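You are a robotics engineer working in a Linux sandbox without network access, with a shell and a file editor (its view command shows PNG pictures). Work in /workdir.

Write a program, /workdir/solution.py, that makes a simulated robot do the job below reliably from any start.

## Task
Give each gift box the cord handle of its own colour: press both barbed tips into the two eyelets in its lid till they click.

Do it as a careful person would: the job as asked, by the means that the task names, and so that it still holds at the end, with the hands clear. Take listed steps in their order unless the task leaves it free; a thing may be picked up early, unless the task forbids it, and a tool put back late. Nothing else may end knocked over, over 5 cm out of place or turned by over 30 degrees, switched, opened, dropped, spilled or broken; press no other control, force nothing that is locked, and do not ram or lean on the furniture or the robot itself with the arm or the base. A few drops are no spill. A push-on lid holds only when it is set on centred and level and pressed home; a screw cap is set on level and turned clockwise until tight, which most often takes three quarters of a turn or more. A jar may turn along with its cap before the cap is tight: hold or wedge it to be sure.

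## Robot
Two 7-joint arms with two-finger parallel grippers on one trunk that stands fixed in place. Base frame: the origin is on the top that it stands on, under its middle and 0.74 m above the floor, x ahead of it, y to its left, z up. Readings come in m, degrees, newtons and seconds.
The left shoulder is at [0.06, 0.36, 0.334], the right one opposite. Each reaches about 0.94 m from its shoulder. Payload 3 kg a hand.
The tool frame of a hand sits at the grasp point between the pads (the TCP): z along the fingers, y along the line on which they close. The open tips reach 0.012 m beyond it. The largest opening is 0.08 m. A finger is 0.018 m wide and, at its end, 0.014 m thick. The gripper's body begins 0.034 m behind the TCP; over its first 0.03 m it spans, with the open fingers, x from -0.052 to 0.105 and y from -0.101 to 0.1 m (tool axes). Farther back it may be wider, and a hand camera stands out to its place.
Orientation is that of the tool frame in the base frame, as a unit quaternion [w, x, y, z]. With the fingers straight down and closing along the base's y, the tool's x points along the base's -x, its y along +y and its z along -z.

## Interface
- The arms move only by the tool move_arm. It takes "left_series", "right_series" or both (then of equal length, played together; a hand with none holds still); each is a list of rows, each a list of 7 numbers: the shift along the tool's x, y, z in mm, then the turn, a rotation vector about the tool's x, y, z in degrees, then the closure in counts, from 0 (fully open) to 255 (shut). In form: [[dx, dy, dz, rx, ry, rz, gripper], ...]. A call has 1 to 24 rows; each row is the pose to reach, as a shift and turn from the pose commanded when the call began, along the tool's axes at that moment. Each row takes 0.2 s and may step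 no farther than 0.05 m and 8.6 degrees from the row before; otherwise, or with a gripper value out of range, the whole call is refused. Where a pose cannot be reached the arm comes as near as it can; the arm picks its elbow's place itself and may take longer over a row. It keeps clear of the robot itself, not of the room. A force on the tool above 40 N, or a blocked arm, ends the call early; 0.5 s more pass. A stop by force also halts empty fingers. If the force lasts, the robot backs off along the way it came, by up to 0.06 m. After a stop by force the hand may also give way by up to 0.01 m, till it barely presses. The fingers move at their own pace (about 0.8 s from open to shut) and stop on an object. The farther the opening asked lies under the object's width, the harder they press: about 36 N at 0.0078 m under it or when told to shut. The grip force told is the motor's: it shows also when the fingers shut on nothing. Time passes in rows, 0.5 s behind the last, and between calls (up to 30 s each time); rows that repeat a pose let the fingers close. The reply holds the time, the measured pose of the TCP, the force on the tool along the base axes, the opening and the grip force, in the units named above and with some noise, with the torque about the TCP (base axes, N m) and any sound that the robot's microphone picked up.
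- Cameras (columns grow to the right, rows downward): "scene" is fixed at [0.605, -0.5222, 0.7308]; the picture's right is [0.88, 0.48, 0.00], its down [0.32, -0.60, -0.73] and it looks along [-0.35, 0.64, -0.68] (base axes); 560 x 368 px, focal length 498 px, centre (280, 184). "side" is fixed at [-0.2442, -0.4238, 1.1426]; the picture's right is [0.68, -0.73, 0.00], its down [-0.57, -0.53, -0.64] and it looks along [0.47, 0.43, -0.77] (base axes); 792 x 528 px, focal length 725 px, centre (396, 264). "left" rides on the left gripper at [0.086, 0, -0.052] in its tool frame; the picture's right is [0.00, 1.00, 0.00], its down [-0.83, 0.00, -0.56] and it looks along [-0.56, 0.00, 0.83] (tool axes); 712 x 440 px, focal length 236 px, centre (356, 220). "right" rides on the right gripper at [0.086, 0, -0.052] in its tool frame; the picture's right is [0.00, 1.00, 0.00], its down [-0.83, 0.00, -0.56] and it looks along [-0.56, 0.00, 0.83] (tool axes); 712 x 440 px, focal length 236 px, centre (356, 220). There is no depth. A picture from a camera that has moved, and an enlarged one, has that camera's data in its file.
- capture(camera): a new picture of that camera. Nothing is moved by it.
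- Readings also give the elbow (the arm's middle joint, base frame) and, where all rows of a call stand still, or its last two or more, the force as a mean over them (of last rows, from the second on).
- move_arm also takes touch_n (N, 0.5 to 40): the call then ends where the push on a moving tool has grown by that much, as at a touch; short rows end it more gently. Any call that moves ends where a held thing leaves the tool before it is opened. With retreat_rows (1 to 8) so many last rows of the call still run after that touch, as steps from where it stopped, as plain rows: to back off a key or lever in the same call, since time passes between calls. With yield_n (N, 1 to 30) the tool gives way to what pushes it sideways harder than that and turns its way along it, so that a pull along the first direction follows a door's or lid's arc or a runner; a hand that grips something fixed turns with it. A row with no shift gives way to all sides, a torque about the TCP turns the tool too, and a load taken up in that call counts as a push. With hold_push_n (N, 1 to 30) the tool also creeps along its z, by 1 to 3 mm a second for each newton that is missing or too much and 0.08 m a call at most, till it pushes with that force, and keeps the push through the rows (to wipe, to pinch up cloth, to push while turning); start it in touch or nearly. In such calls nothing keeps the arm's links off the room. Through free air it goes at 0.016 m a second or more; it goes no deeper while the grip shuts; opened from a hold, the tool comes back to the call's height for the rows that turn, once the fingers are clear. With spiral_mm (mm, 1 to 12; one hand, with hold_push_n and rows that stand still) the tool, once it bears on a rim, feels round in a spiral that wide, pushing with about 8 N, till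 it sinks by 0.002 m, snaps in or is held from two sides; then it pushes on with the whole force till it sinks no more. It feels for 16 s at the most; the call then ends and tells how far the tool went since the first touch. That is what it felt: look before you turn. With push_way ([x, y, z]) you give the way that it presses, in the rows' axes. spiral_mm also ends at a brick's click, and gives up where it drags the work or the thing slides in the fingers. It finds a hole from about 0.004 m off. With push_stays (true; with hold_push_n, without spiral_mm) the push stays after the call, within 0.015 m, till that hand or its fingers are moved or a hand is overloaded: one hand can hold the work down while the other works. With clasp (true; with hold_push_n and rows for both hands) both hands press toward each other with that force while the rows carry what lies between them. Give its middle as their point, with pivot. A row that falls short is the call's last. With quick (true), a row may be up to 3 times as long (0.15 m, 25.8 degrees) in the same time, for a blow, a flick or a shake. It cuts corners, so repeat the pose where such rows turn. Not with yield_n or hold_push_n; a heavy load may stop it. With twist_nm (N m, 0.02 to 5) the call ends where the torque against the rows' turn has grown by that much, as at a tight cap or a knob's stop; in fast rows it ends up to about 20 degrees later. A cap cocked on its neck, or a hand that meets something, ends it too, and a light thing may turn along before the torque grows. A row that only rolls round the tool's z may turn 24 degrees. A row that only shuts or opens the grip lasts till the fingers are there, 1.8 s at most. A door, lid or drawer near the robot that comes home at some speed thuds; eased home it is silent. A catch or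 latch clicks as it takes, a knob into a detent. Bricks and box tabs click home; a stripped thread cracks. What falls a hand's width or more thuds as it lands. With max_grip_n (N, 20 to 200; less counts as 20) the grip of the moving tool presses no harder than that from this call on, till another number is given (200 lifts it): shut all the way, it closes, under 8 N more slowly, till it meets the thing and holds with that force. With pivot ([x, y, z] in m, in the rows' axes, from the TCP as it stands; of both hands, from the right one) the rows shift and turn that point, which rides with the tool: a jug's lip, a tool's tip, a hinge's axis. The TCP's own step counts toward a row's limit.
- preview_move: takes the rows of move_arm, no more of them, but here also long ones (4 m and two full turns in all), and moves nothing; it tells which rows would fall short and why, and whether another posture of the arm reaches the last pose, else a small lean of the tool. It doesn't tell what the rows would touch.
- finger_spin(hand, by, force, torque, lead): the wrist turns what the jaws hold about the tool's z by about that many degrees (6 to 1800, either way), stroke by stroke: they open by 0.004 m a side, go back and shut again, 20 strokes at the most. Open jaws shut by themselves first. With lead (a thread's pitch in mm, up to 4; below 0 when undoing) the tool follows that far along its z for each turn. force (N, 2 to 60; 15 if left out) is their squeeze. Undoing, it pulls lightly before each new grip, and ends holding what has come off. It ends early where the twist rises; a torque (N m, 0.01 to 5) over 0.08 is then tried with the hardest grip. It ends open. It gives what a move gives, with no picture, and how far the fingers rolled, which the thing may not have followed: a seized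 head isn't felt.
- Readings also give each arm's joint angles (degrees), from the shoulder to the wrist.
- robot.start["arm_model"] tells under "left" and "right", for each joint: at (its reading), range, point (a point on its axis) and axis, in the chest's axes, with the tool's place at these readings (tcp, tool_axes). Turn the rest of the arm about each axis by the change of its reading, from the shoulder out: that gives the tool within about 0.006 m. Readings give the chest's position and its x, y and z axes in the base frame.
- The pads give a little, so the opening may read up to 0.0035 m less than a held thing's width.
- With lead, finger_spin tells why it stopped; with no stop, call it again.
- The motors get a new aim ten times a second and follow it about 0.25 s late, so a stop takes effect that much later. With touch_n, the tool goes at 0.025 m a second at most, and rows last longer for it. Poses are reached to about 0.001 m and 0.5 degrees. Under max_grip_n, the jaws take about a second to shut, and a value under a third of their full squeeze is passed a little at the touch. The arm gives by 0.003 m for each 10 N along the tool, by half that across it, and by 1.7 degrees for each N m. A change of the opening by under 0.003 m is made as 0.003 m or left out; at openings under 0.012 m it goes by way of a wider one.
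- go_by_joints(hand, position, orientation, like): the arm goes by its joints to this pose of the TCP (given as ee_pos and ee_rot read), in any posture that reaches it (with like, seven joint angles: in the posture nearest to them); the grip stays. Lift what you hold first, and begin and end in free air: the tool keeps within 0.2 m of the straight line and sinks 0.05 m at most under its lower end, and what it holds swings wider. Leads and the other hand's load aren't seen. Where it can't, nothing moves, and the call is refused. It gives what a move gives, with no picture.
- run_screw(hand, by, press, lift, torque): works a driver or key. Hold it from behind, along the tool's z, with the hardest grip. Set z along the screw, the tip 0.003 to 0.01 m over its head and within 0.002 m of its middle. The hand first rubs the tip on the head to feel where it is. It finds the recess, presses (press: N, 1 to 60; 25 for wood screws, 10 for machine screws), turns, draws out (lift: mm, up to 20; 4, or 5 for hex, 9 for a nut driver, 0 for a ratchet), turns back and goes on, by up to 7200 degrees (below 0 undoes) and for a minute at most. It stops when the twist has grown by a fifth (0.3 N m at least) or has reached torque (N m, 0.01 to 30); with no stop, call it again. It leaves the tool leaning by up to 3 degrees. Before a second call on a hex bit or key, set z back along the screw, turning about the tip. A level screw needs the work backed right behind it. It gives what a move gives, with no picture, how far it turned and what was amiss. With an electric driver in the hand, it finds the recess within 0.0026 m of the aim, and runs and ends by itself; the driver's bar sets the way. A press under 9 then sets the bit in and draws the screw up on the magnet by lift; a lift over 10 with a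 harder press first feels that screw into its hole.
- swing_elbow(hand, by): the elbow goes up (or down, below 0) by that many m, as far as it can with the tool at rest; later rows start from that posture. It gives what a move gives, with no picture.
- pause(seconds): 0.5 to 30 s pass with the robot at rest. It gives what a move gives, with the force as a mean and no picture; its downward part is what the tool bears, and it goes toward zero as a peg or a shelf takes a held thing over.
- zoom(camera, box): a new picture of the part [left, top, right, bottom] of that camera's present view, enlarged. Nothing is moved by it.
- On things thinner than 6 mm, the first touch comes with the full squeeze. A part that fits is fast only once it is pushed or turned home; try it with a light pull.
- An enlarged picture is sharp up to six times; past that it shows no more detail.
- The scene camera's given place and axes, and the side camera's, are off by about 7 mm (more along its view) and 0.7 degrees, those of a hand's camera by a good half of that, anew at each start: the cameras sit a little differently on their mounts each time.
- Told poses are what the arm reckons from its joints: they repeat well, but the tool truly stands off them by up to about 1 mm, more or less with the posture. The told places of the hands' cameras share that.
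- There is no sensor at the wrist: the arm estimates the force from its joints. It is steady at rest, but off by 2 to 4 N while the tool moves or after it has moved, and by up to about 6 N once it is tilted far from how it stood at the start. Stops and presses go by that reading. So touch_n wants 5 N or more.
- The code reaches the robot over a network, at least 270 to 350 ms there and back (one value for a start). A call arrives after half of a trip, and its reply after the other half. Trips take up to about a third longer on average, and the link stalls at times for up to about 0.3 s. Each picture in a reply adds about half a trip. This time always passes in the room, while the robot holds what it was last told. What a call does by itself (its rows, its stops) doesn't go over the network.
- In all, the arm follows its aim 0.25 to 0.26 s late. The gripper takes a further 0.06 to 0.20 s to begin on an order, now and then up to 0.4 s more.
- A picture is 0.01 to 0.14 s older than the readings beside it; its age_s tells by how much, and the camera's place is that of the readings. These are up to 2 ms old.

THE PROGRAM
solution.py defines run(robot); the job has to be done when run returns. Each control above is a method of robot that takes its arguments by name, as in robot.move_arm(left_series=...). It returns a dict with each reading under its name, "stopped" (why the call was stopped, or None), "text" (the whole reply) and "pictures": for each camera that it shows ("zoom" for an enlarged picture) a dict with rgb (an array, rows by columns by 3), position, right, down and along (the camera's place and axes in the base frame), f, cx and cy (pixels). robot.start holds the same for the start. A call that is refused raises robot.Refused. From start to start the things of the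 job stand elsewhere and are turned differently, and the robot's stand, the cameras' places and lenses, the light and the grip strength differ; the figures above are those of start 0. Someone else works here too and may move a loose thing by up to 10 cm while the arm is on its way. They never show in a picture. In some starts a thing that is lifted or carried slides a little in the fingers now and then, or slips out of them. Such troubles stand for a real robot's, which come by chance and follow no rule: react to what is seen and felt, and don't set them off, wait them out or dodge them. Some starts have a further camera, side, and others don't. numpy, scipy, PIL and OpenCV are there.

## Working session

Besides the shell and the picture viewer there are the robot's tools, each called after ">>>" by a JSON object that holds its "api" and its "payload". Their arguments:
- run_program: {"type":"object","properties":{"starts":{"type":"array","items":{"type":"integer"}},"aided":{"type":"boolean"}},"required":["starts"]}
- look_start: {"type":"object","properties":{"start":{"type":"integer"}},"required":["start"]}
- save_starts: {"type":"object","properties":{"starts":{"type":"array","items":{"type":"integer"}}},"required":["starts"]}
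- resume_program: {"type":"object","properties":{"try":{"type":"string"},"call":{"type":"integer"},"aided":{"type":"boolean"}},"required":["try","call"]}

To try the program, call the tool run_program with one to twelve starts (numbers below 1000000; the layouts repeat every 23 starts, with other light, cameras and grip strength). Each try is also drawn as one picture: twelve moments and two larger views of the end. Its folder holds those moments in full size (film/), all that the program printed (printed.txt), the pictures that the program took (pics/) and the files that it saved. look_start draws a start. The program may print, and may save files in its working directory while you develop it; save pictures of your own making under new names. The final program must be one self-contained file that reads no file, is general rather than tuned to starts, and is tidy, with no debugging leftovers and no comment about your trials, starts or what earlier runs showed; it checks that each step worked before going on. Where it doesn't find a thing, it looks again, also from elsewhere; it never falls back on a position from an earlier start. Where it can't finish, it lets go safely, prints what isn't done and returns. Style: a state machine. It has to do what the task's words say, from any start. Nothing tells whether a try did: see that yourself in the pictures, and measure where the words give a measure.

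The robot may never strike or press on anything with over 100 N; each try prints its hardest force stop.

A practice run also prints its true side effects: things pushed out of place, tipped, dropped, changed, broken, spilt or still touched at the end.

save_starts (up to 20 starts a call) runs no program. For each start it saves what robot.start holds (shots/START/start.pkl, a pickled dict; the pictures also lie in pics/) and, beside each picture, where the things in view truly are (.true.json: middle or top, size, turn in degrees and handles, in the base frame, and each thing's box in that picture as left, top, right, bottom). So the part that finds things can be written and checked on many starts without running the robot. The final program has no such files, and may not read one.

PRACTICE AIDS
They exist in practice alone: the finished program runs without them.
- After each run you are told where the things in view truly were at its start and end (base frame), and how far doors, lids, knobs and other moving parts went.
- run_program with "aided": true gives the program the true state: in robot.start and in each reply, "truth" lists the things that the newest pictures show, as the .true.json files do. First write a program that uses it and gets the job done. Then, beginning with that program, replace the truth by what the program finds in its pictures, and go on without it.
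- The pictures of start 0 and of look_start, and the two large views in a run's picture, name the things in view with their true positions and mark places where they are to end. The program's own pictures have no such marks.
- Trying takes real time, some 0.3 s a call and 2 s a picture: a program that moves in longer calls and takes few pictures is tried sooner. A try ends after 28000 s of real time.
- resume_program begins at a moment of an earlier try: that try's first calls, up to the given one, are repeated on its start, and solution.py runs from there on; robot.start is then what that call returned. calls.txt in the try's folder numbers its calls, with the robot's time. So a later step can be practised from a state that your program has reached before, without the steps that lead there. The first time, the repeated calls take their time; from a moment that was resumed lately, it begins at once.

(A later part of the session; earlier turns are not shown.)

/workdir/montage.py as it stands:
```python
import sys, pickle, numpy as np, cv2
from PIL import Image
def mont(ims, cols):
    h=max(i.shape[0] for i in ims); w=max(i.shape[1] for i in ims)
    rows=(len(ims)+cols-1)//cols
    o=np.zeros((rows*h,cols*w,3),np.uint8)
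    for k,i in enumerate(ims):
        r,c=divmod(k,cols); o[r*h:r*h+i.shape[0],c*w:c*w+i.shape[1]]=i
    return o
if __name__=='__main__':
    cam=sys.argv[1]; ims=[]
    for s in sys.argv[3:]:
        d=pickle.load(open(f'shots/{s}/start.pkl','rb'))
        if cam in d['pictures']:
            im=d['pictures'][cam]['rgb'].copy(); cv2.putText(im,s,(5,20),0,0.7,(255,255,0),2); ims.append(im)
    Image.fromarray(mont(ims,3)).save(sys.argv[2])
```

View /tmp/m1.png

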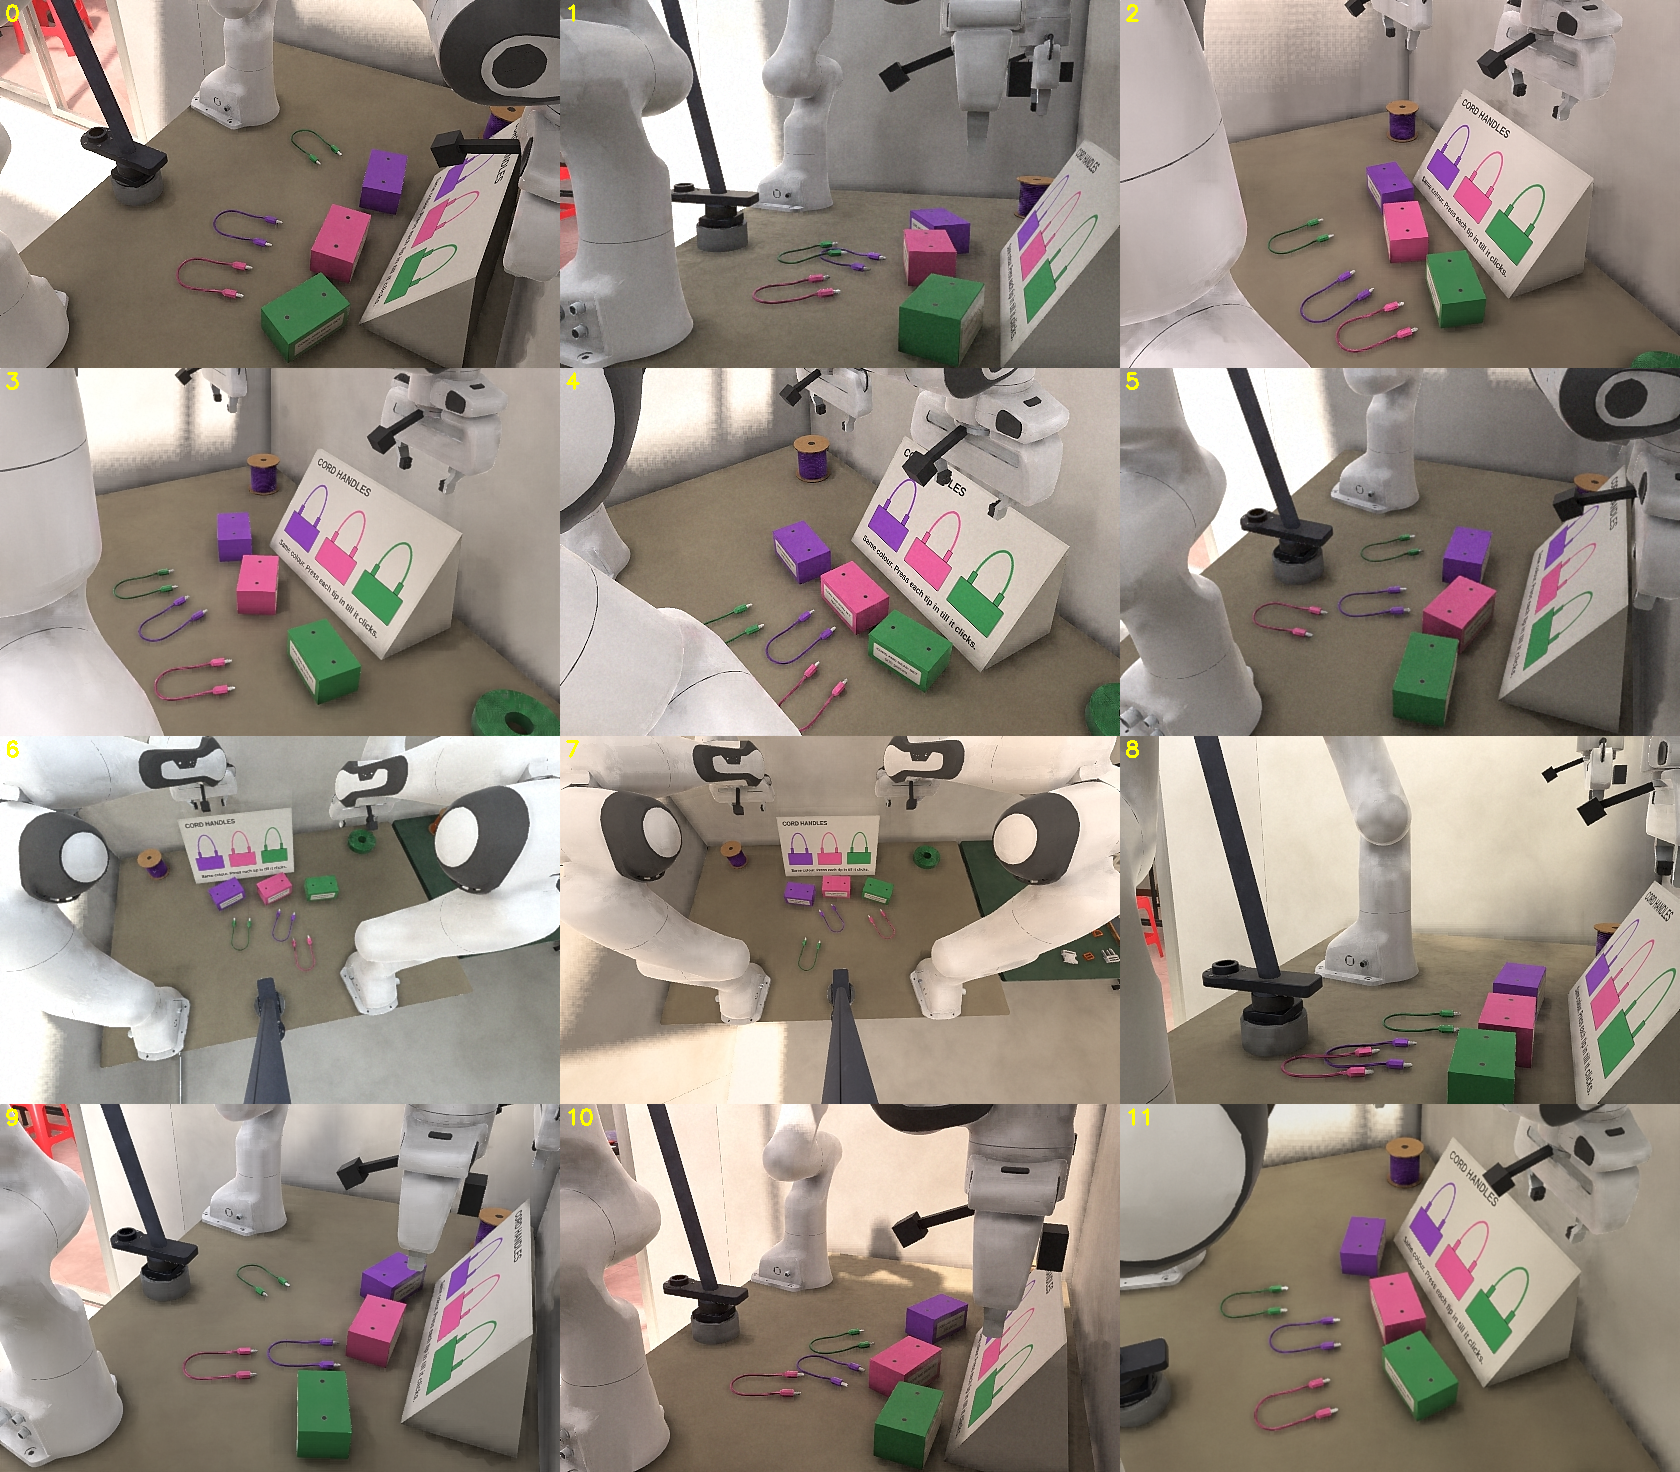

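```bash
mkdir -p /workdir/dev; cd /workdir/dev; cat > lib0.py <<'E'
import numpy as np, cv2, time, pickle
from scipy.spatial.transform import Rotation as Rot
from PIL import Image
np.set_printoptions(precision=4, suppress=True, linewidth=200)
def q2R(q): return Rot.from_quat([q[1],q[2],q[3],q[0]]).as_matrix()
def R2q(R):
    q=Rot.from_matrix(R).as_quat(); return [float(q[3]),float(q[0]),float(q[1]),float(q[2])]
def rz(d): return Rot.from_euler('z',d,degrees=True).as_matrix()
def ry(d): return Rot.from_euler('y',d,degrees=True).as_matrix()
def rx(d): return Rot.from_euler('x',d,degrees=True).as_matrix()
DOWN=np.diag([-1.,1,-1])
def cnt(w): return float(np.clip(255*(1-w/0.08),0,255))
class Arm:
    def __init__(s,robot,side):
        s.r=robot; s.side=side; s.last=robot.start; s.sync(); s.g=cnt(robot.start[side+'_gripper_width'])
        if robot.start[side+'_gripper_force']>5: s.g=255
    def sync(s):
        s.p,s.R=s.meas()
    def meas(s):
        return np.array(s.last[s.side+'_ee_pos'],float),q2R(s.last[s.side+'_ee_rot'])
    def rows(s,p,R,g,step=0.04,rstep=8.0,n=None):
        d=s.R.T@(np.array(p)-s.p); rv=Rot.from_matrix(s.R.T@R).as_rotvec(degrees=True)
        if n is None: n=int(max(1,np.ceil(np.linalg.norm(d)/step),np.ceil(np.linalg.norm(rv)/rstep)))
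        return [[*map(float,d*1000*k/n),*map(float,rv*k/n),g] for k in range(1,n+1)]
    def go(s,p=None,R=None,g=None,step=0.04,rstep=8.0,hold=0,verbose=False,**kw):
        p=s.p if p is None else np.array(p,float); R=s.R if R is None else R
        if g is not None: s.g=g
        while True:
            rows=s.rows(p,R,s.g,step,rstep); done=len(rows)+hold<=24
            rows=rows+[rows[-1]]*hold if done else rows[:min(24,len(rows)-1)]
            s.last=s.r.move_arm(**{s.side+'_series':rows},**kw)
            e=np.array(rows[-1]); s.p=s.p+s.R@e[:3]/1000; s.R=s.R@Rot.from_rotvec(e[3:6],degrees=True).as_matrix()
            mp,mR=s.meas()
            if verbose: print(s.last['text'])
            print(s.side,'t',s.last['time_s'],'at',mp,'err mm',(mp-s.p)*1000,'deg',Rot.from_matrix(s.R.T@mR).as_rotvec(degrees=True).round(2),'F',s.last[s.side+'_wrist_force'],'w',s.last[s.side+'_gripper_width'],s.last[s.side+'_gripper_force'],'q',s.last[s.side+'_joint angles'],'stop',s.last['stopped'],list(s.last.get('pictures',{})))
            if s.last['stopped']: s.sync(); return s.last
            if done: return s.last
def truth(rep,name):
    t=rep['truth']
    if isinstance(t,dict): t=t['things']
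    return [x for x in t if x['name']==name]
E
cat > e1.py <<'E'
def run(robot):
    print([m for m in dir(robot) if not m.startswith('_')])
    print(robot.start['truth'])
    A=Arm(robot,'right')
    A.go([0.35,-0.1,0.3],DOWN,verbose=True)
    print({k:v for k,v in A.last.items() if k not in('pictures','text')})
    A.go([0.37,-0.1,0.05],DOWN)
    r=robot.capture(camera='right'); print(r['text'])
    r=robot.zoom(camera='right',box=[256,100,456,240]); print(r['text']); print({k:(v if k!='rgb' else v.shape) for k,v in r['pictures']['zoom'].items()})
    A.go([0.35,-0.1,0.15],DOWN)
    A.go([0.312,-0.131,0.03],rz(15)@DOWN)
    r=robot.zoom(camera='right',box=[296,220,416,320]); print(r['text']); print({k:(v if k!='rgb' else v.shape) for k,v in r['pictures']['zoom'].items()})
    A.go([0.35,-0.1,0.15],DOWN)
    A.go([0.46,0.044,0.11],DOWN)
    r=robot.zoom(camera='right',box=[236,120,476,280]); print(r['text'])
    A.go([0.35,-0.1,0.2],DOWN)
    r=robot.zoom(camera='scene',box=[400,100,560,260]); print(r['text'])
    r=robot.zoom(camera='scene',box=[60,90,200,220]); print(r['text'])
E
cat lib0.py e1.py > ../solution.py
```

```text
(no output)
```

>>> {"api": "run_program", "payload": {"starts": [0], "aided": true}}

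```text
start 0: the program ran to its end; ended at 16 s after 13 calls; force stops 0; side effects: none; picture: runs/002_start0/film.png
truly, at the start (base frame, m): purple cord handle middle [0.228, 0.011, 0.003]; purple cord tip middle [0.293, 0.051, 0.007], turned -81.0 degrees; purple cord tip middle [0.302, -0.008, 0.007], turned -81.0 degrees; pink cord handle middle [0.237, -0.12, 0.003]; pink cord tip middle [0.296, -0.073, 0.007], turned -75.0 degrees; pink cord tip middle [0.312, -0.131, 0.007], turned -75.0 degrees; green cord handle middle [0.24, 0.312, 0.003]; green cord tip middle [0.316, 0.306, 0.007], turned -118.0 degrees; green cord tip middle [0.288, 0.253, 0.007], turned -118.0 degrees; purple cord spool middle [0.635, 0.53, 0.045], turned -90.0 degrees; purple gift box middle [0.449, 0.236, 0.03], turned -78.0 degrees; handle chart middle [0.613, 0.127, 0.113], turned -92.0 degrees; green gift box middle [0.445, -0.124, 0.03], turned -117.0 degrees; pink gift box middle [0.435, 0.044, 0.03], turned -84.0 degrees; green webbing roll middle [0.625, -0.38, 0.013], turned -90.0 degrees
truly, at the end (base frame, m): purple cord handle middle [0.228, 0.011, 0.003]; purple cord tip middle [0.293, 0.051, 0.007], turned -81.0 degrees; purple cord tip middle [0.302, -0.008, 0.007], turned -81.0 degrees; pink cord handle middle [0.237, -0.12, 0.003]; pink cord tip middle [0.296, -0.073, 0.007], turned -75.0 degrees; pink cord tip middle [0.312, -0.131, 0.007], turned -75.0 degrees; green cord handle middle [0.24, 0.312, 0.003]; green cord tip middle [0.316, 0.306, 0.007], turned -118.0 degrees; green cord tip middle [0.288, 0.253, 0.007], turned -118.0 degrees; green gift box middle [0.445, -0.124, 0.03], turned -117.0 degrees; pink gift box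 middle [0.435, 0.044, 0.03], turned -84.0 degrees; purple cord spool middle [0.635, 0.53, 0.045], turned -90.0 degrees; purple gift box middle [0.449, 0.236, 0.03], turned -78.0 degrees; handle chart middle [0.613, 0.127, 0.113], turned -92.0 degrees; green webbing roll middle [0.625, -0.38, 0.013], turned -90.0 degrees
e': [0.445, -0.124, 0.03], 'size': [0.12, 0.075, 0.06], 'yaw': -117.0, 'tilt': 0, 'foot_top_z': [0.0, 0.06]}, {'name': 'purple cord spool', 'centre': [0.635, 0.53, 0.045], 'size': [0.092, 0.092, 0.09], 'yaw': -90.0, 'tilt': 0, 'foot_top_z': [0.0, 0.09]}, {'name': 'pink gift box', 'centre': [0.435, 0.044, 0.03], 'size': [0.12, 0.075, 0.06], 'yaw': -84.0, 'tilt': 0, 'foot_top_z': [0.0, 0.06]}, {'name': 'purple gift box', 'centre': [0.449, 0.236, 0.03], 'size': [0.12, 0.075, 0.06], 'yaw': -78.0, 'tilt': 0, 'foot_top_z': [0.0, 0.06]}, {'name': 'handle chart', 'centre': [0.613, 0.127, 0.113], 'size': [0.42, 0.17, 0.225], 'yaw': -92.0, 'tilt': 0, 'foot_top_z': [0.0, 0.225]}]}
right t 4.8 at [ 0.3702 -0.1004  0.0497] err mm [ 0.2 -0.4 -0.3] deg [0.11 0.11 0.  ] F [-0.2, -1.2, 0.3] w 0.0801 0.0 q [27.1, 15.4, 9.9, 153.5, -13.1, 11.7, 49.5] stop None []
taken
3.14 times; it has an f, cx and cy of its own
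{'position': array([ 0.284 , -0.1004,  0.1024]), 'right': array([ 0.0013,  1.    , -0.0008]), 'down': array([ 0.8269, -0.0006,  0.5623]), 'along': array([ 0.5623, -0.0014, -0.8269]), 'f': 740.1, 'cx': 356.0, 'cy': 377.1, 'age_s': 0.093, 'rgb': (440, 712, 3)}
right t 7.3 at [ 0.3502 -0.1005  0.1502] err mm [ 0.2 -0.5  0.2] deg [-0.11  0.    0.11] F [-0.5, 0.6, -0.3] w 0.0801 0.2 q [24.2, -6.5, 18.5, 158.1, 4.4, 28.1, 38.8] stop None []
right t 9.0 at [ 0.312  -0.1313  0.0299] err mm [ 0.  -0.3 -0.1] deg [ 0.24 -0.08  0.18] F [-0.4, 0.7, 0.9] w 0.0801 0.0 q [33.0, 15.1, 3.0, 162.8, -25.2, 2.3, 46.1] stop None []
4.40 times; it has an f, cx and cy of its own
{'position': array([ 0.2287, -0.1534,  0.0822]), 'right': array([-0.2577,  0.9663, -0.0043]), 'down': array([0.7978, 0.2152, 0.563 ]), 'along': array([ 0.5449,  0.1417, -0.8264]), 'f': 1036.1, 'cx': 356.0, 'cy': -0.0, 'age_s': 0.105, 'rgb': (440, 712, 3)}
right t 11.0 at [ 0.3501 -0.0997  0.1504] err mm [0.1 0.3 0.4] deg [ 0.    0.   -0.11] F [-1.4, 1.5, -0.6] w 0.0801 0.0 q [20.4, -6.7, 22.6, 158.0, 5.4, 28.2, 38.0] stop None []
right t 12.9 at [0.4606 0.044  0.1106] err mm [0.6 0.  0.6] deg [0.23 0.23 0.  ] F [0.5, 0.4, 0.9] w 0.0801 0.1 q [27.6, 24.4, 17.3, 122.9, -12.6, 34.6, 53.9] stop None []
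2.75 times; it has an f, cx and cy of its own
right t 15.3 at [ 0.3498 -0.0999  0.1999] err mm [-0.2  0.1 -0.1] deg [-0.23 -0.23  0.  ] F [-1.3, -0.6, -0.7] w 0.0801 0.1 q [23.2, -15.3, 19.9, 156.8, 8.5, 37.6, 35.7] stop None []
2.30 times; it has an f, cx and cy of its own
2.83 times; it has an f, cx and cy of its own
```

```bash
cd /workdir; ls -R runs | head -70; head -c 5000 runs/002_start0/printed.txt | cut -c1-700; cat runs/002_start0/calls.txt | cut -c1-200
```

```text
runs:
002_start0

runs/002_start0:
calls.txt
film
film.png
pics
printed.txt
solution.py

runs/002_start0/film:
00_0s.png
01_0s.png
02_5s.png
03_5s.png
04_5s.png
05_11s.png
06_11s.png
07_16s.png
08_16s.png
09_16s.png
10_16s.png
11_16s.png

runs/002_start0/pics:
000_left.json
000_left.png
000_right.json
000_right.png
000_scene.json
000_scene.png
000_side.json
000_side.png
003_right.json
003_right.png
005_zoom.json
005_zoom.png
008_zoom.json
008_zoom.png
012_zoom.json
012_zoom.png
014_zoom.json
014_zoom.png
015_zoom.json
015_zoom.png
['Refused', 'start']
[{'name': 'purple cord handle', 'centre': [0.228, 0.011, 0.003], 'corners': [[0.194, 0.029, 0.002], [0.201, -0.017, 0.002], [0.285, -0.011, 0.007], [0.276, 0.048, 0.007]], 'top_z': 0.007}, {'name': 'purple cord tip', 'centre': [0.293, 0.051, 0.007], 'size': [0.013, 0.013, 0.036], 'yaw': -81.0, 'tilt': 90, 'foot_top_z': [0.0, 0.013]}, {'name': 'purple cord tip', 'centre': [0.302, -0.008, 0.007], 'size': [0.013, 0.013, 0.036], 'yaw': -81.0, 'tilt': 90, 'foot_top_z': [0.0, 0.013]}, {'name': 'pink cord handle', 'centre': [0.237, -0.12, 0.003], 'corners': [[0.201, -0.105, 0.002], [0.213, -0.151, 0.002], [0.296, -0.135, 0.007], [0.28, -0.077, 0.007]], 'top_z': 0.007}, {'name': 'pink cord tip', 'ce
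time_s: 2.5
left_ee_pos: [0.4889, 0.4571, 0.2845]
left_ee_rot: [-0.001, 0.0, 1.0, -0.001]
left_wrist_force: [0.2, -0.9, -0.1]
left_ft_torque: [0.08, 0.03, 0.02]
left_gripper_width: 0.0801
left_gripper_force: 0.1
left_joint angles: [-13.6, -15.1, 0.8, 142.6, 0.3, 52.5, -13.0]
left_elbow: [0.0582, 0.3579, 0.661]
right_ee_pos: [0.3496, -0.1005, 0.2995]
right_ee_rot: [0.002, 0.001, 1.0, 0.0]
right_wrist_force: [-0.1, 0.9, 0.3]
right_ft_torque: [0.23, -0.13, -0.03]
right_gripper_width: 0.0801
right_gripper_force: 0.0
right_joint angles: [28.5, -26.5, 13.1, 150.0, 6.9, 55.8, 36.5]
right_elbow: [-0.01, -0.377, 0.6531]
right joints allow a turn about the tool's z of: [120.0, -300.0]
chest position: [-0.0001, 0.0, 0.3341]
chest axes: [[1.0, 0.0, 0.0], [0.0, 1.0, 0.0], [0.0, 0.0, 1.0]]
right t 2.5 at [ 0.3496 -0.1005  0.2995] err mm [-0.4 -0.5 -0.5] deg [ 0.   -0.23  0.11] F [-0.1, 0.9, 0.3] w 0.0801 0.0 q [28.5, -26.5, 13.1, 150.0, 6.9, 55.8, 36.5] stop None []
{'stopped': None, 'time_s': 2.5, 'left_ee_pos': [0.4889, 0.4571, 0.2845], 'left_ee_rot': [-0.001, 0.0, 1.0, -0.001], 'left_wrist_force': [0.2, -0.9, -0.1], 'left_ft_torque': [0.08, 0.03, 0.02], 'left_gripper_width': 0.0801, 'left_gripper_force': 0.1, 'left_joint angles': [-13.6, -15.1, 0.8, 142.6, 0.3, 52.5, -13.0], 'left_elbow': [0.0582, 0.3579, 0.661], 'right_ee_pos': [0.3496, -0.1005, 0.2995], 'right_ee_rot': [0.002, 0.001, 1.0, 0.0], 'right_wrist_force': [-0.1, 0.9, 0.3], 'right_ft_torque': [0.23, -0.13, -0.03], 'right_gripper_width': 0.0801, 'right_gripper_force': 0.0, 'right_joint angles': [28.5, -26.5, 13.1, 150.0, 6.9, 55.8, 36.5], 'right_elbow': [-0.01, -0.377, 0.6531], "right joint
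1 2.5 s move_arm
2 4.8 s move_arm
3 5.1 s capture
4 5.5 s zoom
5 7.3 s move_arm
6 9.0 s move_arm
7 9.3 s zoom
8 11.0 s move_arm
9 12.9 s move_arm
10 13.2 s zoom
11 15.3 s move_arm
12 15.6 s zoom
13 16.1 s zoom
```

View /workdir/runs/002_start0/film.png

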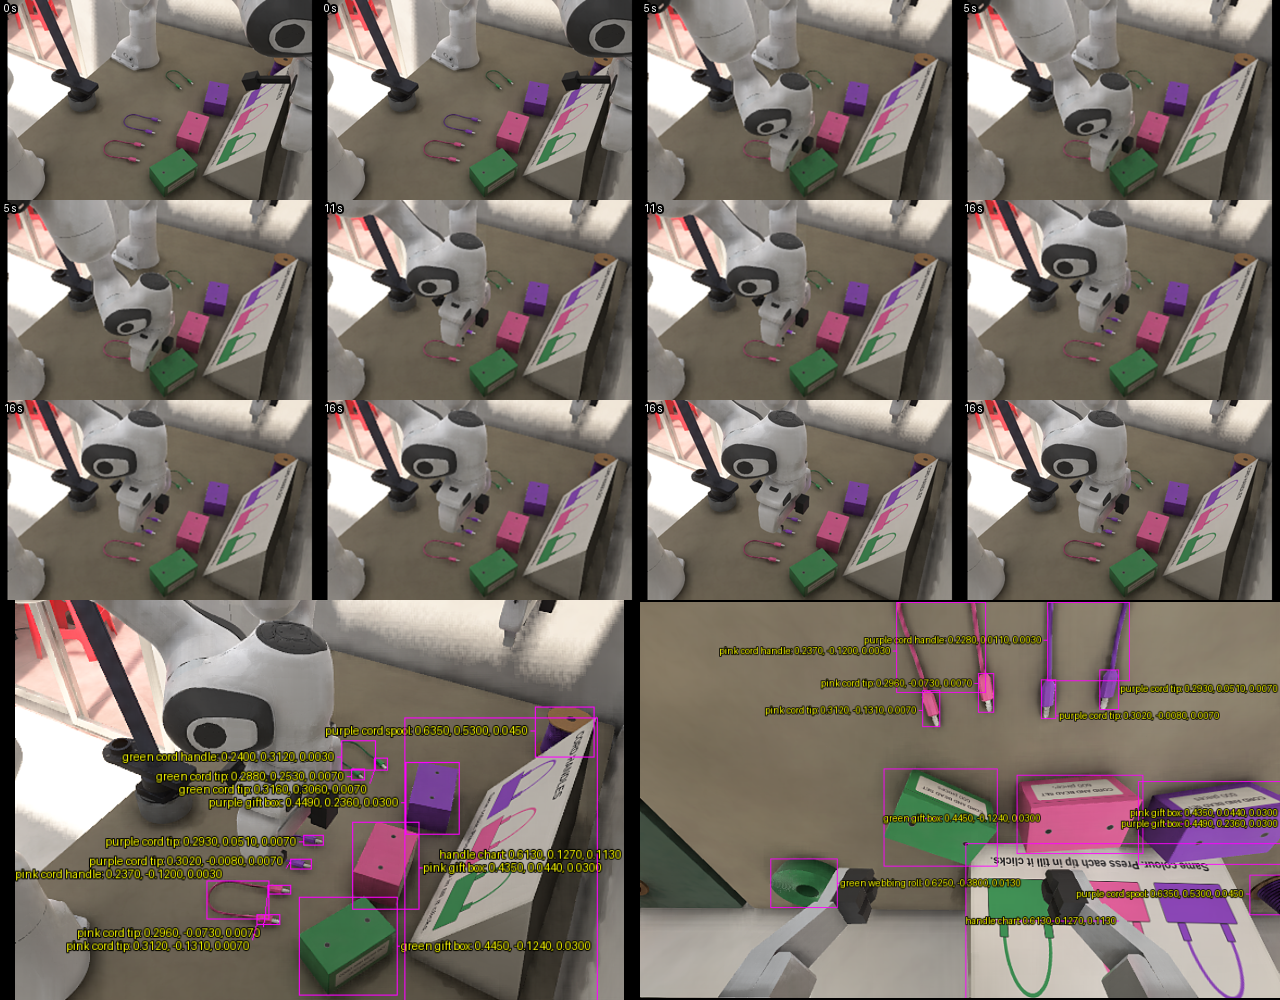

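```bash
cd /workdir; cat > mp.py <<'E'
import sys,glob,numpy as np,cv2,os
from PIL import Image
from montage import mont
# usage: mp.py rundir cols scale [ids...]
d=sys.argv[1]; cols=int(sys.argv[2]); sc=float(sys.argv[3]); ids=sys.argv[4:]
fs=sorted(glob.glob(d+'/pics/*.png'))
if ids and '-' in ids[0]:
    a,b=map(int,ids[0].split('-')); fs=[f for f in fs if a<=int(os.path.basename(f).split('_')[0])<=b]
elif ids: fs=[f for f in fs if int(os.path.basename(f).split('_')[0]) in list(map(int,ids))]
else: fs=[f for f in fs if not os.path.basename(f).startswith('000')]
ims=[]
for f in fs:
    im=np.array(Image.open(f).convert('RGB')); s=sc*712/im.shape[1]
    im=cv2.resize(im,None,fx=s,fy=s,interpolation=cv2.INTER_AREA)
    cv2.putText(im,os.path.basename(f)[:-4],(5,18),0,0.55,(255,255,0),2); ims.append(im)
Image.fromarray(mont(ims,cols)).save('/tmp/m.png'); print(len(ims))
E
python3 mp.py runs/002_start0 2 1
```

```text
6
```

View /tmp/m.png

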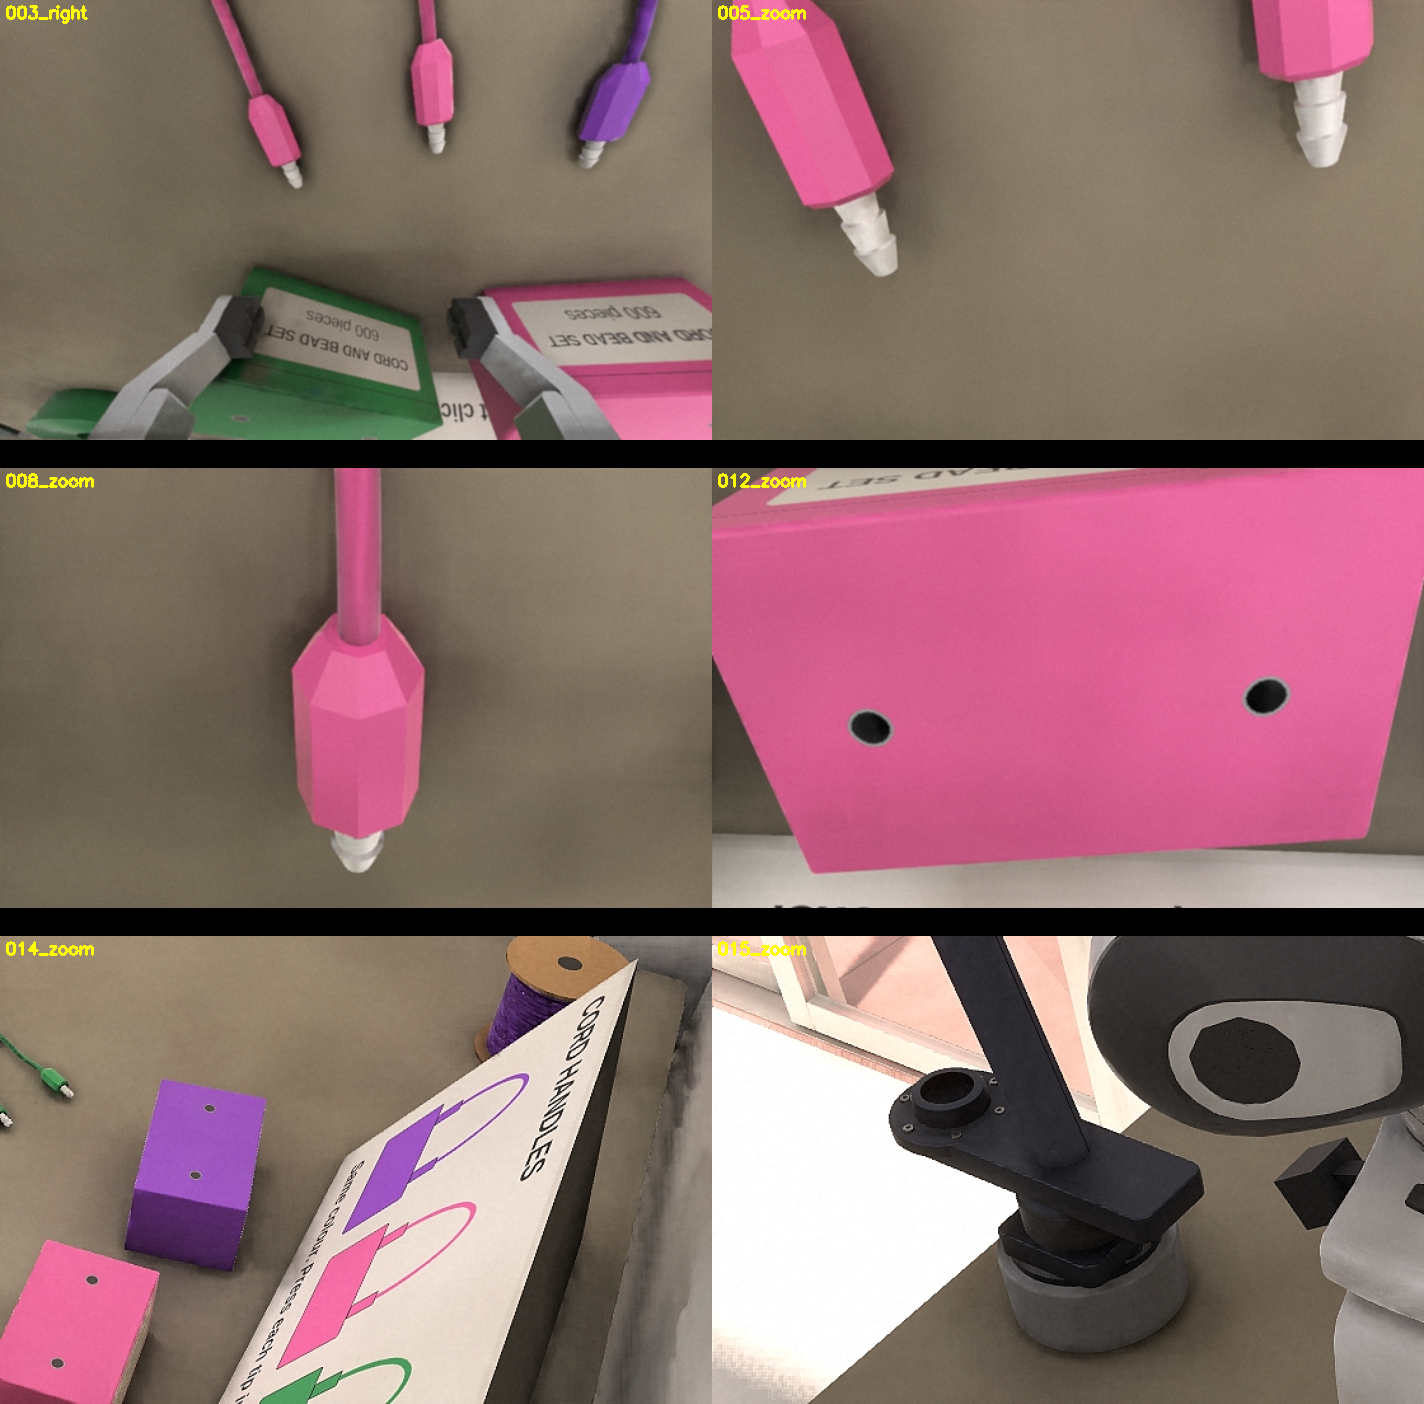

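```bash
cd /workdir; cat > dev/kin.py <<'E'
import numpy as np, pickle
from scipy.spatial.transform import Rotation as Rot
np.set_printoptions(precision=4, suppress=True, linewidth=200)
class Kin:
    def __init__(s,start,side):
        m=start['arm_model'][side]; c=np.array(start['chest position'])
        s.at=np.array(m['at']); s.rng=np.array(m['range']); s.pt=np.array(m['point'])+c
        s.ax=np.array(m['axis']); s.ax/=np.linalg.norm(s.ax,axis=1)[:,None]
        s.tcp=np.array(m['tcp'])+c; s.R0=np.array(m['tool_axes']).T
    def fk(s,q):
        R=np.eye(3); t=np.zeros(3); P=[];A=[]
        for i in range(7):
            a=s.ax[i]; P.append(R@s.pt[i]+t); A.append(R@a)
            th=np.radians(q[i]-s.at[i]); K=np.array([[0,-a[2],a[1]],[a[2],0,-a[0]],[-a[1],a[0],0]])
            Ri=np.eye(3)+np.sin(th)*K+(1-np.cos(th))*K@K
            t=t+R@(s.pt[i]-Ri@s.pt[i]); R=R@Ri
        return R@s.tcp+t,R@s.R0,np.array(P),np.array(A)
    def ik(s,p,R,q,it=60,null=0.0):
        q=np.array(q,float); mid=s.rng.mean(1); half=(s.rng[:,1]-s.rng[:,0])/2
        for k in range(it):
            tp,tR,P,A=s.fk(q)
            e=np.r_[p-tp,0.3*Rot.from_matrix(R@tR.T).as_rotvec()]
            J=np.r_[np.cross(A,tp-P).T,0.3*A.T]
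            Ji=J.T@np.linalg.inv(J@J.T+1e-4*np.eye(6))
            dq=Ji@e
            if null and k<it-10:
                u=(q-mid)/half; dq+=(np.eye(7)-Ji@J)@(-null*u**7)
            elif np.linalg.norm(e)<1e-4: break
            dq*=min(1,0.3/np.abs(dq).max())
            q=np.clip(q+np.degrees(dq),s.rng[:,0],s.rng[:,1])
        return q,np.linalg.norm(e)
if __name__=='__main__':
    st=pickle.load(open('shots/0/start.pkl','rb'))
    def rz(d): return Rot.from_euler('z',d,degrees=True).as_matrix()
    def ry(d): return Rot.from_euler('y',d,degrees=True).as_matrix()
    DOWN=np.diag([-1.,1,-1])
    K=Kin(st,'right')
    print(K.fk([33.0, 15.1, 3.0, 162.8, -25.2, 2.3, 46.1])[0])
    for x in (0.1,0.2,0.3,0.4):
      for y in (-0.2,-0.1,0.0,0.1,0.2,0.3):
        for yaw in (-30,0,35):
            R=rz(yaw)@ry(-35)@DOWN@rz(180)
            q,e=K.ik(np.array([x,y,0.007]),R,[33,15,3,150,-25,22,-130],null=0.5)
            print(x,y,yaw,q.round(0),round(e,4),'margin',np.minimum(q-K.rng[:,0],K.rng[:,1]-q).min().round(0))
    print()
    for x in (0.32,0.45):
      for y in (-0.3,-0.2,-0.1,0.0,0.1,0.2,0.28):
        for yaw in (-30,0,30):
            R=rz(yaw)@ry(-55)@DOWN
            q,e=K.ik(np.array([x,y,0.072]),R,[33,15,3,150,-25,22,40],null=0.5)
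            print(x,y,yaw,q.round(0),round(e,4),'margin',np.minimum(q-K.rng[:,0],K.rng[:,1]-q).min().round(0))
E
python3 dev/kin.py
python3 - <<'E'
import json,numpy as np
def bp(f,u,v,z):
    c=json.load(open(f)); d=np.array(c['along'])+np.array(c['right'])*(u-c['cx'])/c['f']+np.array(c['down'])*(v-c['cy'])/c['f']
    p=np.array(c['position']); return p+d*(z-p[2])/d[2]
f='/workdir/runs/002_start0/pics/012_zoom.json'
a=bp(f,870-712,727-468,.06); b=bp(f,1266-712,696-468,.06); print(a,b,np.linalg.norm(a-b))
print(np.linalg.norm(bp(f,1247-712,699-468,.06)-bp(f,1286-712,693-468,.06)))
f='/workdir/runs/002_start0/pics/003_right.json'
for u,v in [(437,152),(436,124),(433,55),(431,40)]: print(bp(f,u,v,.0065))
E
```

```text
[ 0.3115 -0.1308  0.03  ]
0.1 -0.2 -30 [ 71.  16.  15. 171. -75.  36.  13.] 0.0 margin 3.0
0.1 -0.2 0 [  88.   15.    4.  174. -100.   37.   15.] 0.0 margin 0.0
0.1 -0.2 35 [  89.   14.    5.  174. -133.   44.   15.] 0.057 margin 0.0
0.1 -0.1 -30 [ 78.  19.  11. 158. -60.  40.  -1.] 0.0 margin 16.0
0.1 -0.1 0 [ 85.  18.   6. 162. -89.  37.  -1.] 0.0001 margin 12.0
0.1 -0.1 35 [  83.   16.    7.  166. -127.   38.    1.] 0.0 margin 8.0
0.1 0.0 -30 [ 83.  25.   8. 143. -50.  45. -12.] 0.0 margin 31.0
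0.1 0.0 0 [ 87.  23.   4. 148. -78.  38. -14.] 0.0 margin 26.0
0.1 0.0 35 [  85.   22.    3.  152. -118.   32.  -11.] 0.0 margin 22.0
0.1 0.1 -30 [ 85.  34.   7. 125. -44.  52. -20.] 0.0 margin 49.0
0.1 0.1 0 [ 88.  30.   4. 133. -68.  40. -27.] 0.0 margin 41.0
0.1 0.1 35 [  92.   28.   -4.  137. -106.   27.  -24.] 0.0 margin 37.0
0.1 0.2 -30 [ 87.  44.   7. 104. -40.  60. -28.] 0.0 margin 55.0
0.1 0.2 0 [ 89.  40.   4. 115. -59.  45. -38.] 0.0 margin 59.0
0.1 0.2 35 [ 94.  37.  -6. 121. -89.  24. -41.] 0.0 margin 53.0
0.1 0.3 -30 [ 90.  59.   6.  75. -35.  71. -37.] 0.0 margin 40.0
0.1 0.3 0 [ 90.  51.   4.  92. -52.  52. -49.] 0.0 margin 48.0
0.1 0.3 35 [ 91.  47.  -4. 103. -73.  27. -60.] 0.0 margin 52.0
0.2 -0.2 -30 [ 78.  16. -15. 168. -93.  31.   8.] 0.0 margin 6.0
0.2 -0.2 0 [  83.   16.  -18.  171. -126.   34.   14.] 0.0 margin 3.0
0.2 -0.2 35 [134.  73. -28. 174.   8. -33. -92.] 0.1901 margin 0.0
0.2 -0.1 -30 [ 77.  20.  -5. 157. -72.  34.  -7.] 0.0 margin 17.0
0.2 -0.1 0 [  84.   19.  -13.  159. -107.   30.   -1.] 0.0 margin 15.0
0.2 -0.1 35 [ 127.   54.  -35.  174.    7.  -33. -112.] 0.1329 margin 0.0
0.2 0.0 -30 [ 81.  26.  -3. 143. -57.  39. -19.] 0.0 margin 31.0
0.2 0.0 0 [ 86.  24. -11. 147. -89.  29. -17.] 0.0 margin 27.0
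0.2 0.0 35 [ 126.   48.  -36.  162.   10.  -33. -121.] 0.0322 margin 0.0
0.2 0.1 -30 [ 82.  34.  -1. 125. -47.  46. -28.] 0.0 margin 49.0
0.2 0.1 0 [ 87.  31.  -8. 132. -73.  32. -31.] 0.0 margin 42.0
0.2 0.1 35 [ 128.   49.  -41.  147.    5.  -23. -117.] 0.0 margin 10.0
0.2 0.2 -30 [ 83.  44.   0. 105. -40.  54. -36.] 0.0 margin 55.0
0.2 0.2 0 [ 86.  40.  -5. 115. -61.  37. -44.] 0.0 margin 59.0
0.2 0.2 35 [ 92.  40. -17. 118. -96.  14. -40.] 0.0 margin 47.0
0.2 0.3 -30 [ 85.  59.   0.  76. -35.  66. -44.] 0.0 margin 40.0
0.2 0.3 0 [ 86.  51.  -2.  93. -51.  45. -56.] 0.0 margin 48.0
0.2 0.3 35 [ 87.  48. -11. 102. -73.  18. -65.] 0.0 margin 51.0
0.3 -0.2 -30 [  76.   22.  -31.  160. -105.   24.    2.] 0.0 margin 14.0
0.3 -0.2 0 [  44.   17.   -3.  163. -141.   35.    2.] 0.0 margin 11.0
0.3 -0.2 35 [  71.   50.  -30.  174.   -9.  -33. -153.] 0.2527 margin 0.0
0.3 -0.1 -30 [ 76.  24. -20. 151. -80.  27. -14.] 0.0 margin 23.0
0.3 -0.1 0 [  70.   22.  -16.  152. -121.   26.   -4.] 0.0001 margin 22.0
0.3 -0.1 35 [  94.   48.  -34.  170.   -2.  -33. -138.] 0.1798 margin 0.0
0.3 0.0 -30 [ 78.  29. -14. 138. -61.  33. -27.] 0.0 margin 36.0
0.3 0.0 0 [ 85.  29. -24. 140. -98.  20. -19.] 0.0 margin 34.0
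0.3 0.0 35 [ 102.   47.  -35.  156.    0.  -33. -133.] 0.063 margin 0.0
0.3 0.1 -30 [ 79.  36.  -9. 122. -48.  40. -37.] 0.0 margin 52.0
0.3 0.1 0 [ 85.  35. -19. 128. -76.  23. -37.] 0.0 margin 46.0
0.3 0.1 35 [ 108.   49.  -37.  142.   -1.  -28. -127.] 0.0 margin 5.0
0.3 0.2 -30 [ 79.  47.  -6. 101. -40.  50. -44.] 0.0 margin 52.0
0.3 0.2 0 [ 83.  43. -12. 112. -60.  30. -52.] 0.0 margin 56.0
0.3 0.2 35 [110.  57. -48. 119. -49. -15. -77.] 0.0 margin 18.0
0.3 0.3 -30 [ 80.  62.  -4.  72. -34.  63. -52.] 0.0 margin 37.0
0.3 0.3 0 [ 81.  54.  -7.  89. -49.  39. -64.] 0.0 margin 45.0
0.3 0.3 35 [ 80.  52. -13.  97. -69.  12. -75.] 0.0 margin 45.0
0.4 -0.2 -30 [  67.   28.  -35.  148. -108.   17.   -6.] 0.0 margin 26.0
0.4 -0.2 0 [   8.   23.   16.  151. -144.   32.  -15.] 0.0 margin 20.0
0.4 -0.2 35 [  30.   39.  -11.  166.  -15.  -33. -180.] 0.1845 margin 0.0
0.4 -0.1 -30 [ 74.  31. -31. 142. -79.  20. -25.] 0.0 margin 32.0
0.4 -0.1 0 [  48.   26.   -9.  141. -127.   24.  -14.] 0.0001 margin 33.0
0.4 -0.1 35 [  58.   41.  -19.  158.   -7.  -33. -162.] 0.1285 margin 0.0
0.4 0.0 -30 [ 75.  34. -22. 131. -59.  27. -38.] 0.0 margin 43.0
0.4 0.0 0 [  78.   36.  -30.  130. -103.   12.  -22.] 0.0 margin 44.0
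0.4 0.0 35 [  77.   45.  -27.  146.   -5.  -33. -148.] 0.0454 margin 0.0
0.4 0.1 -30 [ 74.  41. -15. 115. -46.  36. -47.] 0.0 margin 58.0
0.4 0.1 0 [ 80.  41. -25. 120. -73.  15. -47.] 0.0 margin 48.0
0.4 0.1 35 [  88.   49.  -32.  133.   -8.  -27. -135.] 0.0 margin 6.0
0.4 0.2 -30 [ 74.  51. -10.  94. -38.  47. -54.] 0.0 margin 48.0
0.4 0.2 0 [ 76.  48. -16. 105. -56.  24. -63.] 0.0 margin 51.0
0.4 0.2 35 [ 91.  56. -41. 110. -51. -15. -87.] 0.0 margin 18.0
0.4 0.3 -30 [ 74.  68.  -6.  61. -33.  63. -61.] 0.0 margin 31.0
0.4 0.3 0 [ 74.  59.  -9.  81. -45.  36. -74.] 0.0 margin 40.0
0.4 0.3 35 [ 69.  57. -11.  89. -62.   9. -90.] 0.0 margin 42.0

0.32 -0.3 -30 [  45.    4.   -7.  174. -111.   54.  119.] 0.3064 margin 0.0
0.32 -0.3 0 [  58.   -3.  -33.  174. -150.   55.  119.] 0.2966 margin 0.0
0.32 -0.3 30 [  67.   -9.  -67.  174. -164.   31.  119.] 0.1918 margin 0.0
0.32 -0.2 -30 [ 68.   9. -13. 164. -90.  53. 119.] 0.2754 margin 0.0
0.32 -0.2 0 [  22.    5.   25.  173. -131.   55.  119.] 0.297 margin 0.0
0.32 -0.2 30 [  -2.    1.   32.  174. -164.   43.  119.] 0.2705 margin 0.0
0.32 -0.1 -30 [151.  63. -62. 157.  22.  21.  99.] 0.0 margin 13.0
0.32 -0.1 0 [  12.   16.   46.  161. -116.   61.  119.] 0.244 margin 0.0
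0.32 -0.1 30 [ -51.   56.   66.  170. -164.   68.  119.] 0.0319 margin 0.0
0.32 0.0 -30 [150.  72. -64. 140.  28.  35.  93.] 0.0 margin 14.0
0.32 0.0 0 [  35.   22.   31.  147. -105.   60.  119.] 0.2106 margin 0.0
0.32 0.0 30 [ -34.   74.   67.  159. -162.   81.  112.] 0.0 margin 2.0
0.32 0.1 -30 [142.  77. -66. 121.  24.  46.  96.] 0.0 margin 22.0
0.32 0.1 0 [138.  59. -64. 137. -30.   9. 119.] 0.0139 margin 0.0
0.32 0.1 30 [ -16.   78.   70.  145. -154.   84.  112.] 0.0 margin 7.0
0.32 0.2 -30 [132.  81. -67.  98.  21.  58.  99.] 0.0 margin 18.0
0.32 0.2 0 [138.  76. -63. 118.  19.  20.  83.] 0.0001 margin 23.0
0.32 0.2 30 [   1.   79.   70.  127. -148.   82.  112.] 0.0 margin 7.0
0.32 0.28 -30 [119.  84. -65.  73.  17.  70. 103.] 0.0 margin 15.0
0.32 0.28 0 [130.  78. -63. 100.  14.  30.  87.] 0.0001 margin 21.0
0.32 0.28 30 [  14.   78.   68.  111. -143.   78.  111.] 0.0 margin 8.0
0.45 -0.3 -30 [ -50.   29.   64.  160. -129.   70.  119.] 0.1961 margin 0.0
0.45 -0.3 0 [ -89.   62.   64.  165. -164.   60.  112.] 0.0511 margin 0.0
0.45 -0.3 30 [-55.  49.  35. 170. -25. -33. -49.] 0.1919 margin 0.0
0.45 -0.2 -30 [  18.   17.   18.  150. -106.   55.  119.] 0.2284 margin 0.0
0.45 -0.2 0 [ -69.   71.   66.  162. -164.   79.  113.] 0.0015 margin 0.0
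0.45 -0.2 30 [ 41.  35. -26. 173. -15. -33.   8.] 0.3262 margin 0.0
0.45 -0.1 -30 [127.  71. -60. 146.  31.  11.  79.] 0.0001 margin 28.0
0.45 -0.1 0 [ -48.   79.   69.  154. -156.   92.  115.] 0.0 margin 4.0
0.45 -0.1 30 [ 85.  50. -45. 163.  -2. -33.  40.] 0.2568 margin 0.0
0.45 0.0 -30 [129.  77. -64. 131.  29.  26.  83.] 0.0001 margin 22.0
0.45 0.0 0 [ -29.   83.   72.  142. -149.   99.  118.] 0.0 margin 1.0
0.45 0.0 30 [ 98.  57. -48. 148.   2. -33.  50.] 0.1447 margin 0.0
0.45 0.1 -30 [124.  79. -66. 113.  23.  39.  90.] 0.0001 margin 20.0
0.45 0.1 0 [  33.   36.   26.  121. -108.   56.  119.] 0.1309 margin 0.0
0.45 0.1 30 [103.  60. -48. 134.   6. -33.  52.] 0.0412 margin 0.0
0.45 0.2 -30 [115.  82. -65.  89.  17.  52.  95.] 0.0001 margin 17.0
0.45 0.2 0 [120.  78. -62. 109.  20.  13.  75.] 0.0001 margin 21.0
0.45 0.2 30 [104.  64. -46. 117.  13. -25.  48.] 0.0 margin 8.0
0.45 0.28 -30 [101.  85. -61.  60.  10.  67. 101.] 0.0 margin 14.0
0.45 0.28 0 [112.  80. -61.  90.  11.  24.  82.] 0.0001 margin 19.0
0.45 0.28 30 [104.  70. -48. 101.  16. -13.  49.] 0.0001 margin 20.0
[0.44039923 0.00625373 0.06      ] [0.43357955 0.07977691 0.06      ] 0.07383879030121603
0.007018973768389018
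[ 0.31535529 -0.06721428  0.0065    ]
[ 0.30444573 -0.06969166  0.0065    ]
[ 0.28265653 -0.07481816  0.0065    ]
[ 0.27867439 -0.07619142  0.0065    ]
```

```bash
cd /workdir/dev; sed -n '/^class Kin/,/^if __name__/p' kin.py | grep -v '^if __name__' > kinc.py; cat >> lib0.py <<'E'
def snap(robot,cam,p,half=0.12):
    c=robot.cams[cam] if hasattr(robot,'cams') else None
def proj(c,p):
    d=np.array(p)-c['position']; z=d@c['along']; return np.array([c['cx']+c['f']*(d@c['right'])/z,c['cy']+c['f']*(d@c['down'])/z]),z
CAMS={}
def zoom_at(robot,cam,p,half=0.12):
    if cam not in CAMS or cam in('left','right'):
        CAMS[cam]=(robot.start if cam in robot.start.get('pictures',{}) and cam not in('left','right') else robot.capture(camera=cam))['pictures'][cam]
    c=CAMS[cam]; (u,v),z=proj(c,p); h=half*c['f']/z; H,W=c['rgb'].shape[:2]
    return robot.zoom(camera=cam,box=[int(max(0,u-1.5*h)),int(max(0,v-h)),int(min(W,u+1.5*h)),int(min(H,v+h))])
def jgo(A,K,p,R,seed):
    q,e=K.ik(np.array(p,float),R,seed,null=0.5); print('ik',q.round(0),e)
    A.last=A.r.go_by_joints(hand=A.side,position=[float(x) for x in p],orientation=R2q(R),like=[float(x) for x in q])
    print('jgo',A.last['time_s'],A.last[A.side+'_joint angles'],A.last[A.side+'_ee_pos'],A.last['stopped']); A.sync()
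E
cat > e2.py <<'E'
def run(robot):
    A=Arm(robot,'right'); K=Kin(robot.start,'right')
    B=Arm(robot,'left'); KL=Kin(robot.start,'left')
    az=9; a=rz(az)@[1,0,0]
    c=np.array([0.293,0.051,0.0065])-a*0.006
    R=rz(az)@ry(-33)@DOWN@rz(180)
    A.go([0.35,-0.1,0.3],DOWN)
    jgo(A,K,c+[0,0,0.12],R,[85,29,-24,140,-98,20,-19])
    B.go([0.36,0.36,0.2],DOWN)
    B.go([0.36,0.33,0.08],rz(-90)@ry(-20)@DOWN)
    A.go(c+[0,0,0.05],R,g=cnt(0.035))
    robot.capture(camera='right')
    A.go(c+[0,0,0.0055],R,step=0.015,touch_n=8)
    robot.capture(camera='right')
    robot.capture(camera='left')
    zoom_at(robot,'scene',c)
    A.go(g=255,hold=3,verbose=True)
    robot.zoom(camera='right',box=[276,270,436,370])
    A.go(c+[0,0,0.16],R)
    zoom_at(robot,'scene',A.p)
    robot.capture(camera='left')
    for k in range(2):
        A.go(None,A.R@rz(90))
        zoom_at(robot,'scene',A.p)
        robot.capture(camera='left')
    r=robot.capture(camera='right'); print(r['truth'])
E
cat lib0.py kinc.py e2.py > ../solution.py
```

```text
(no output)
```

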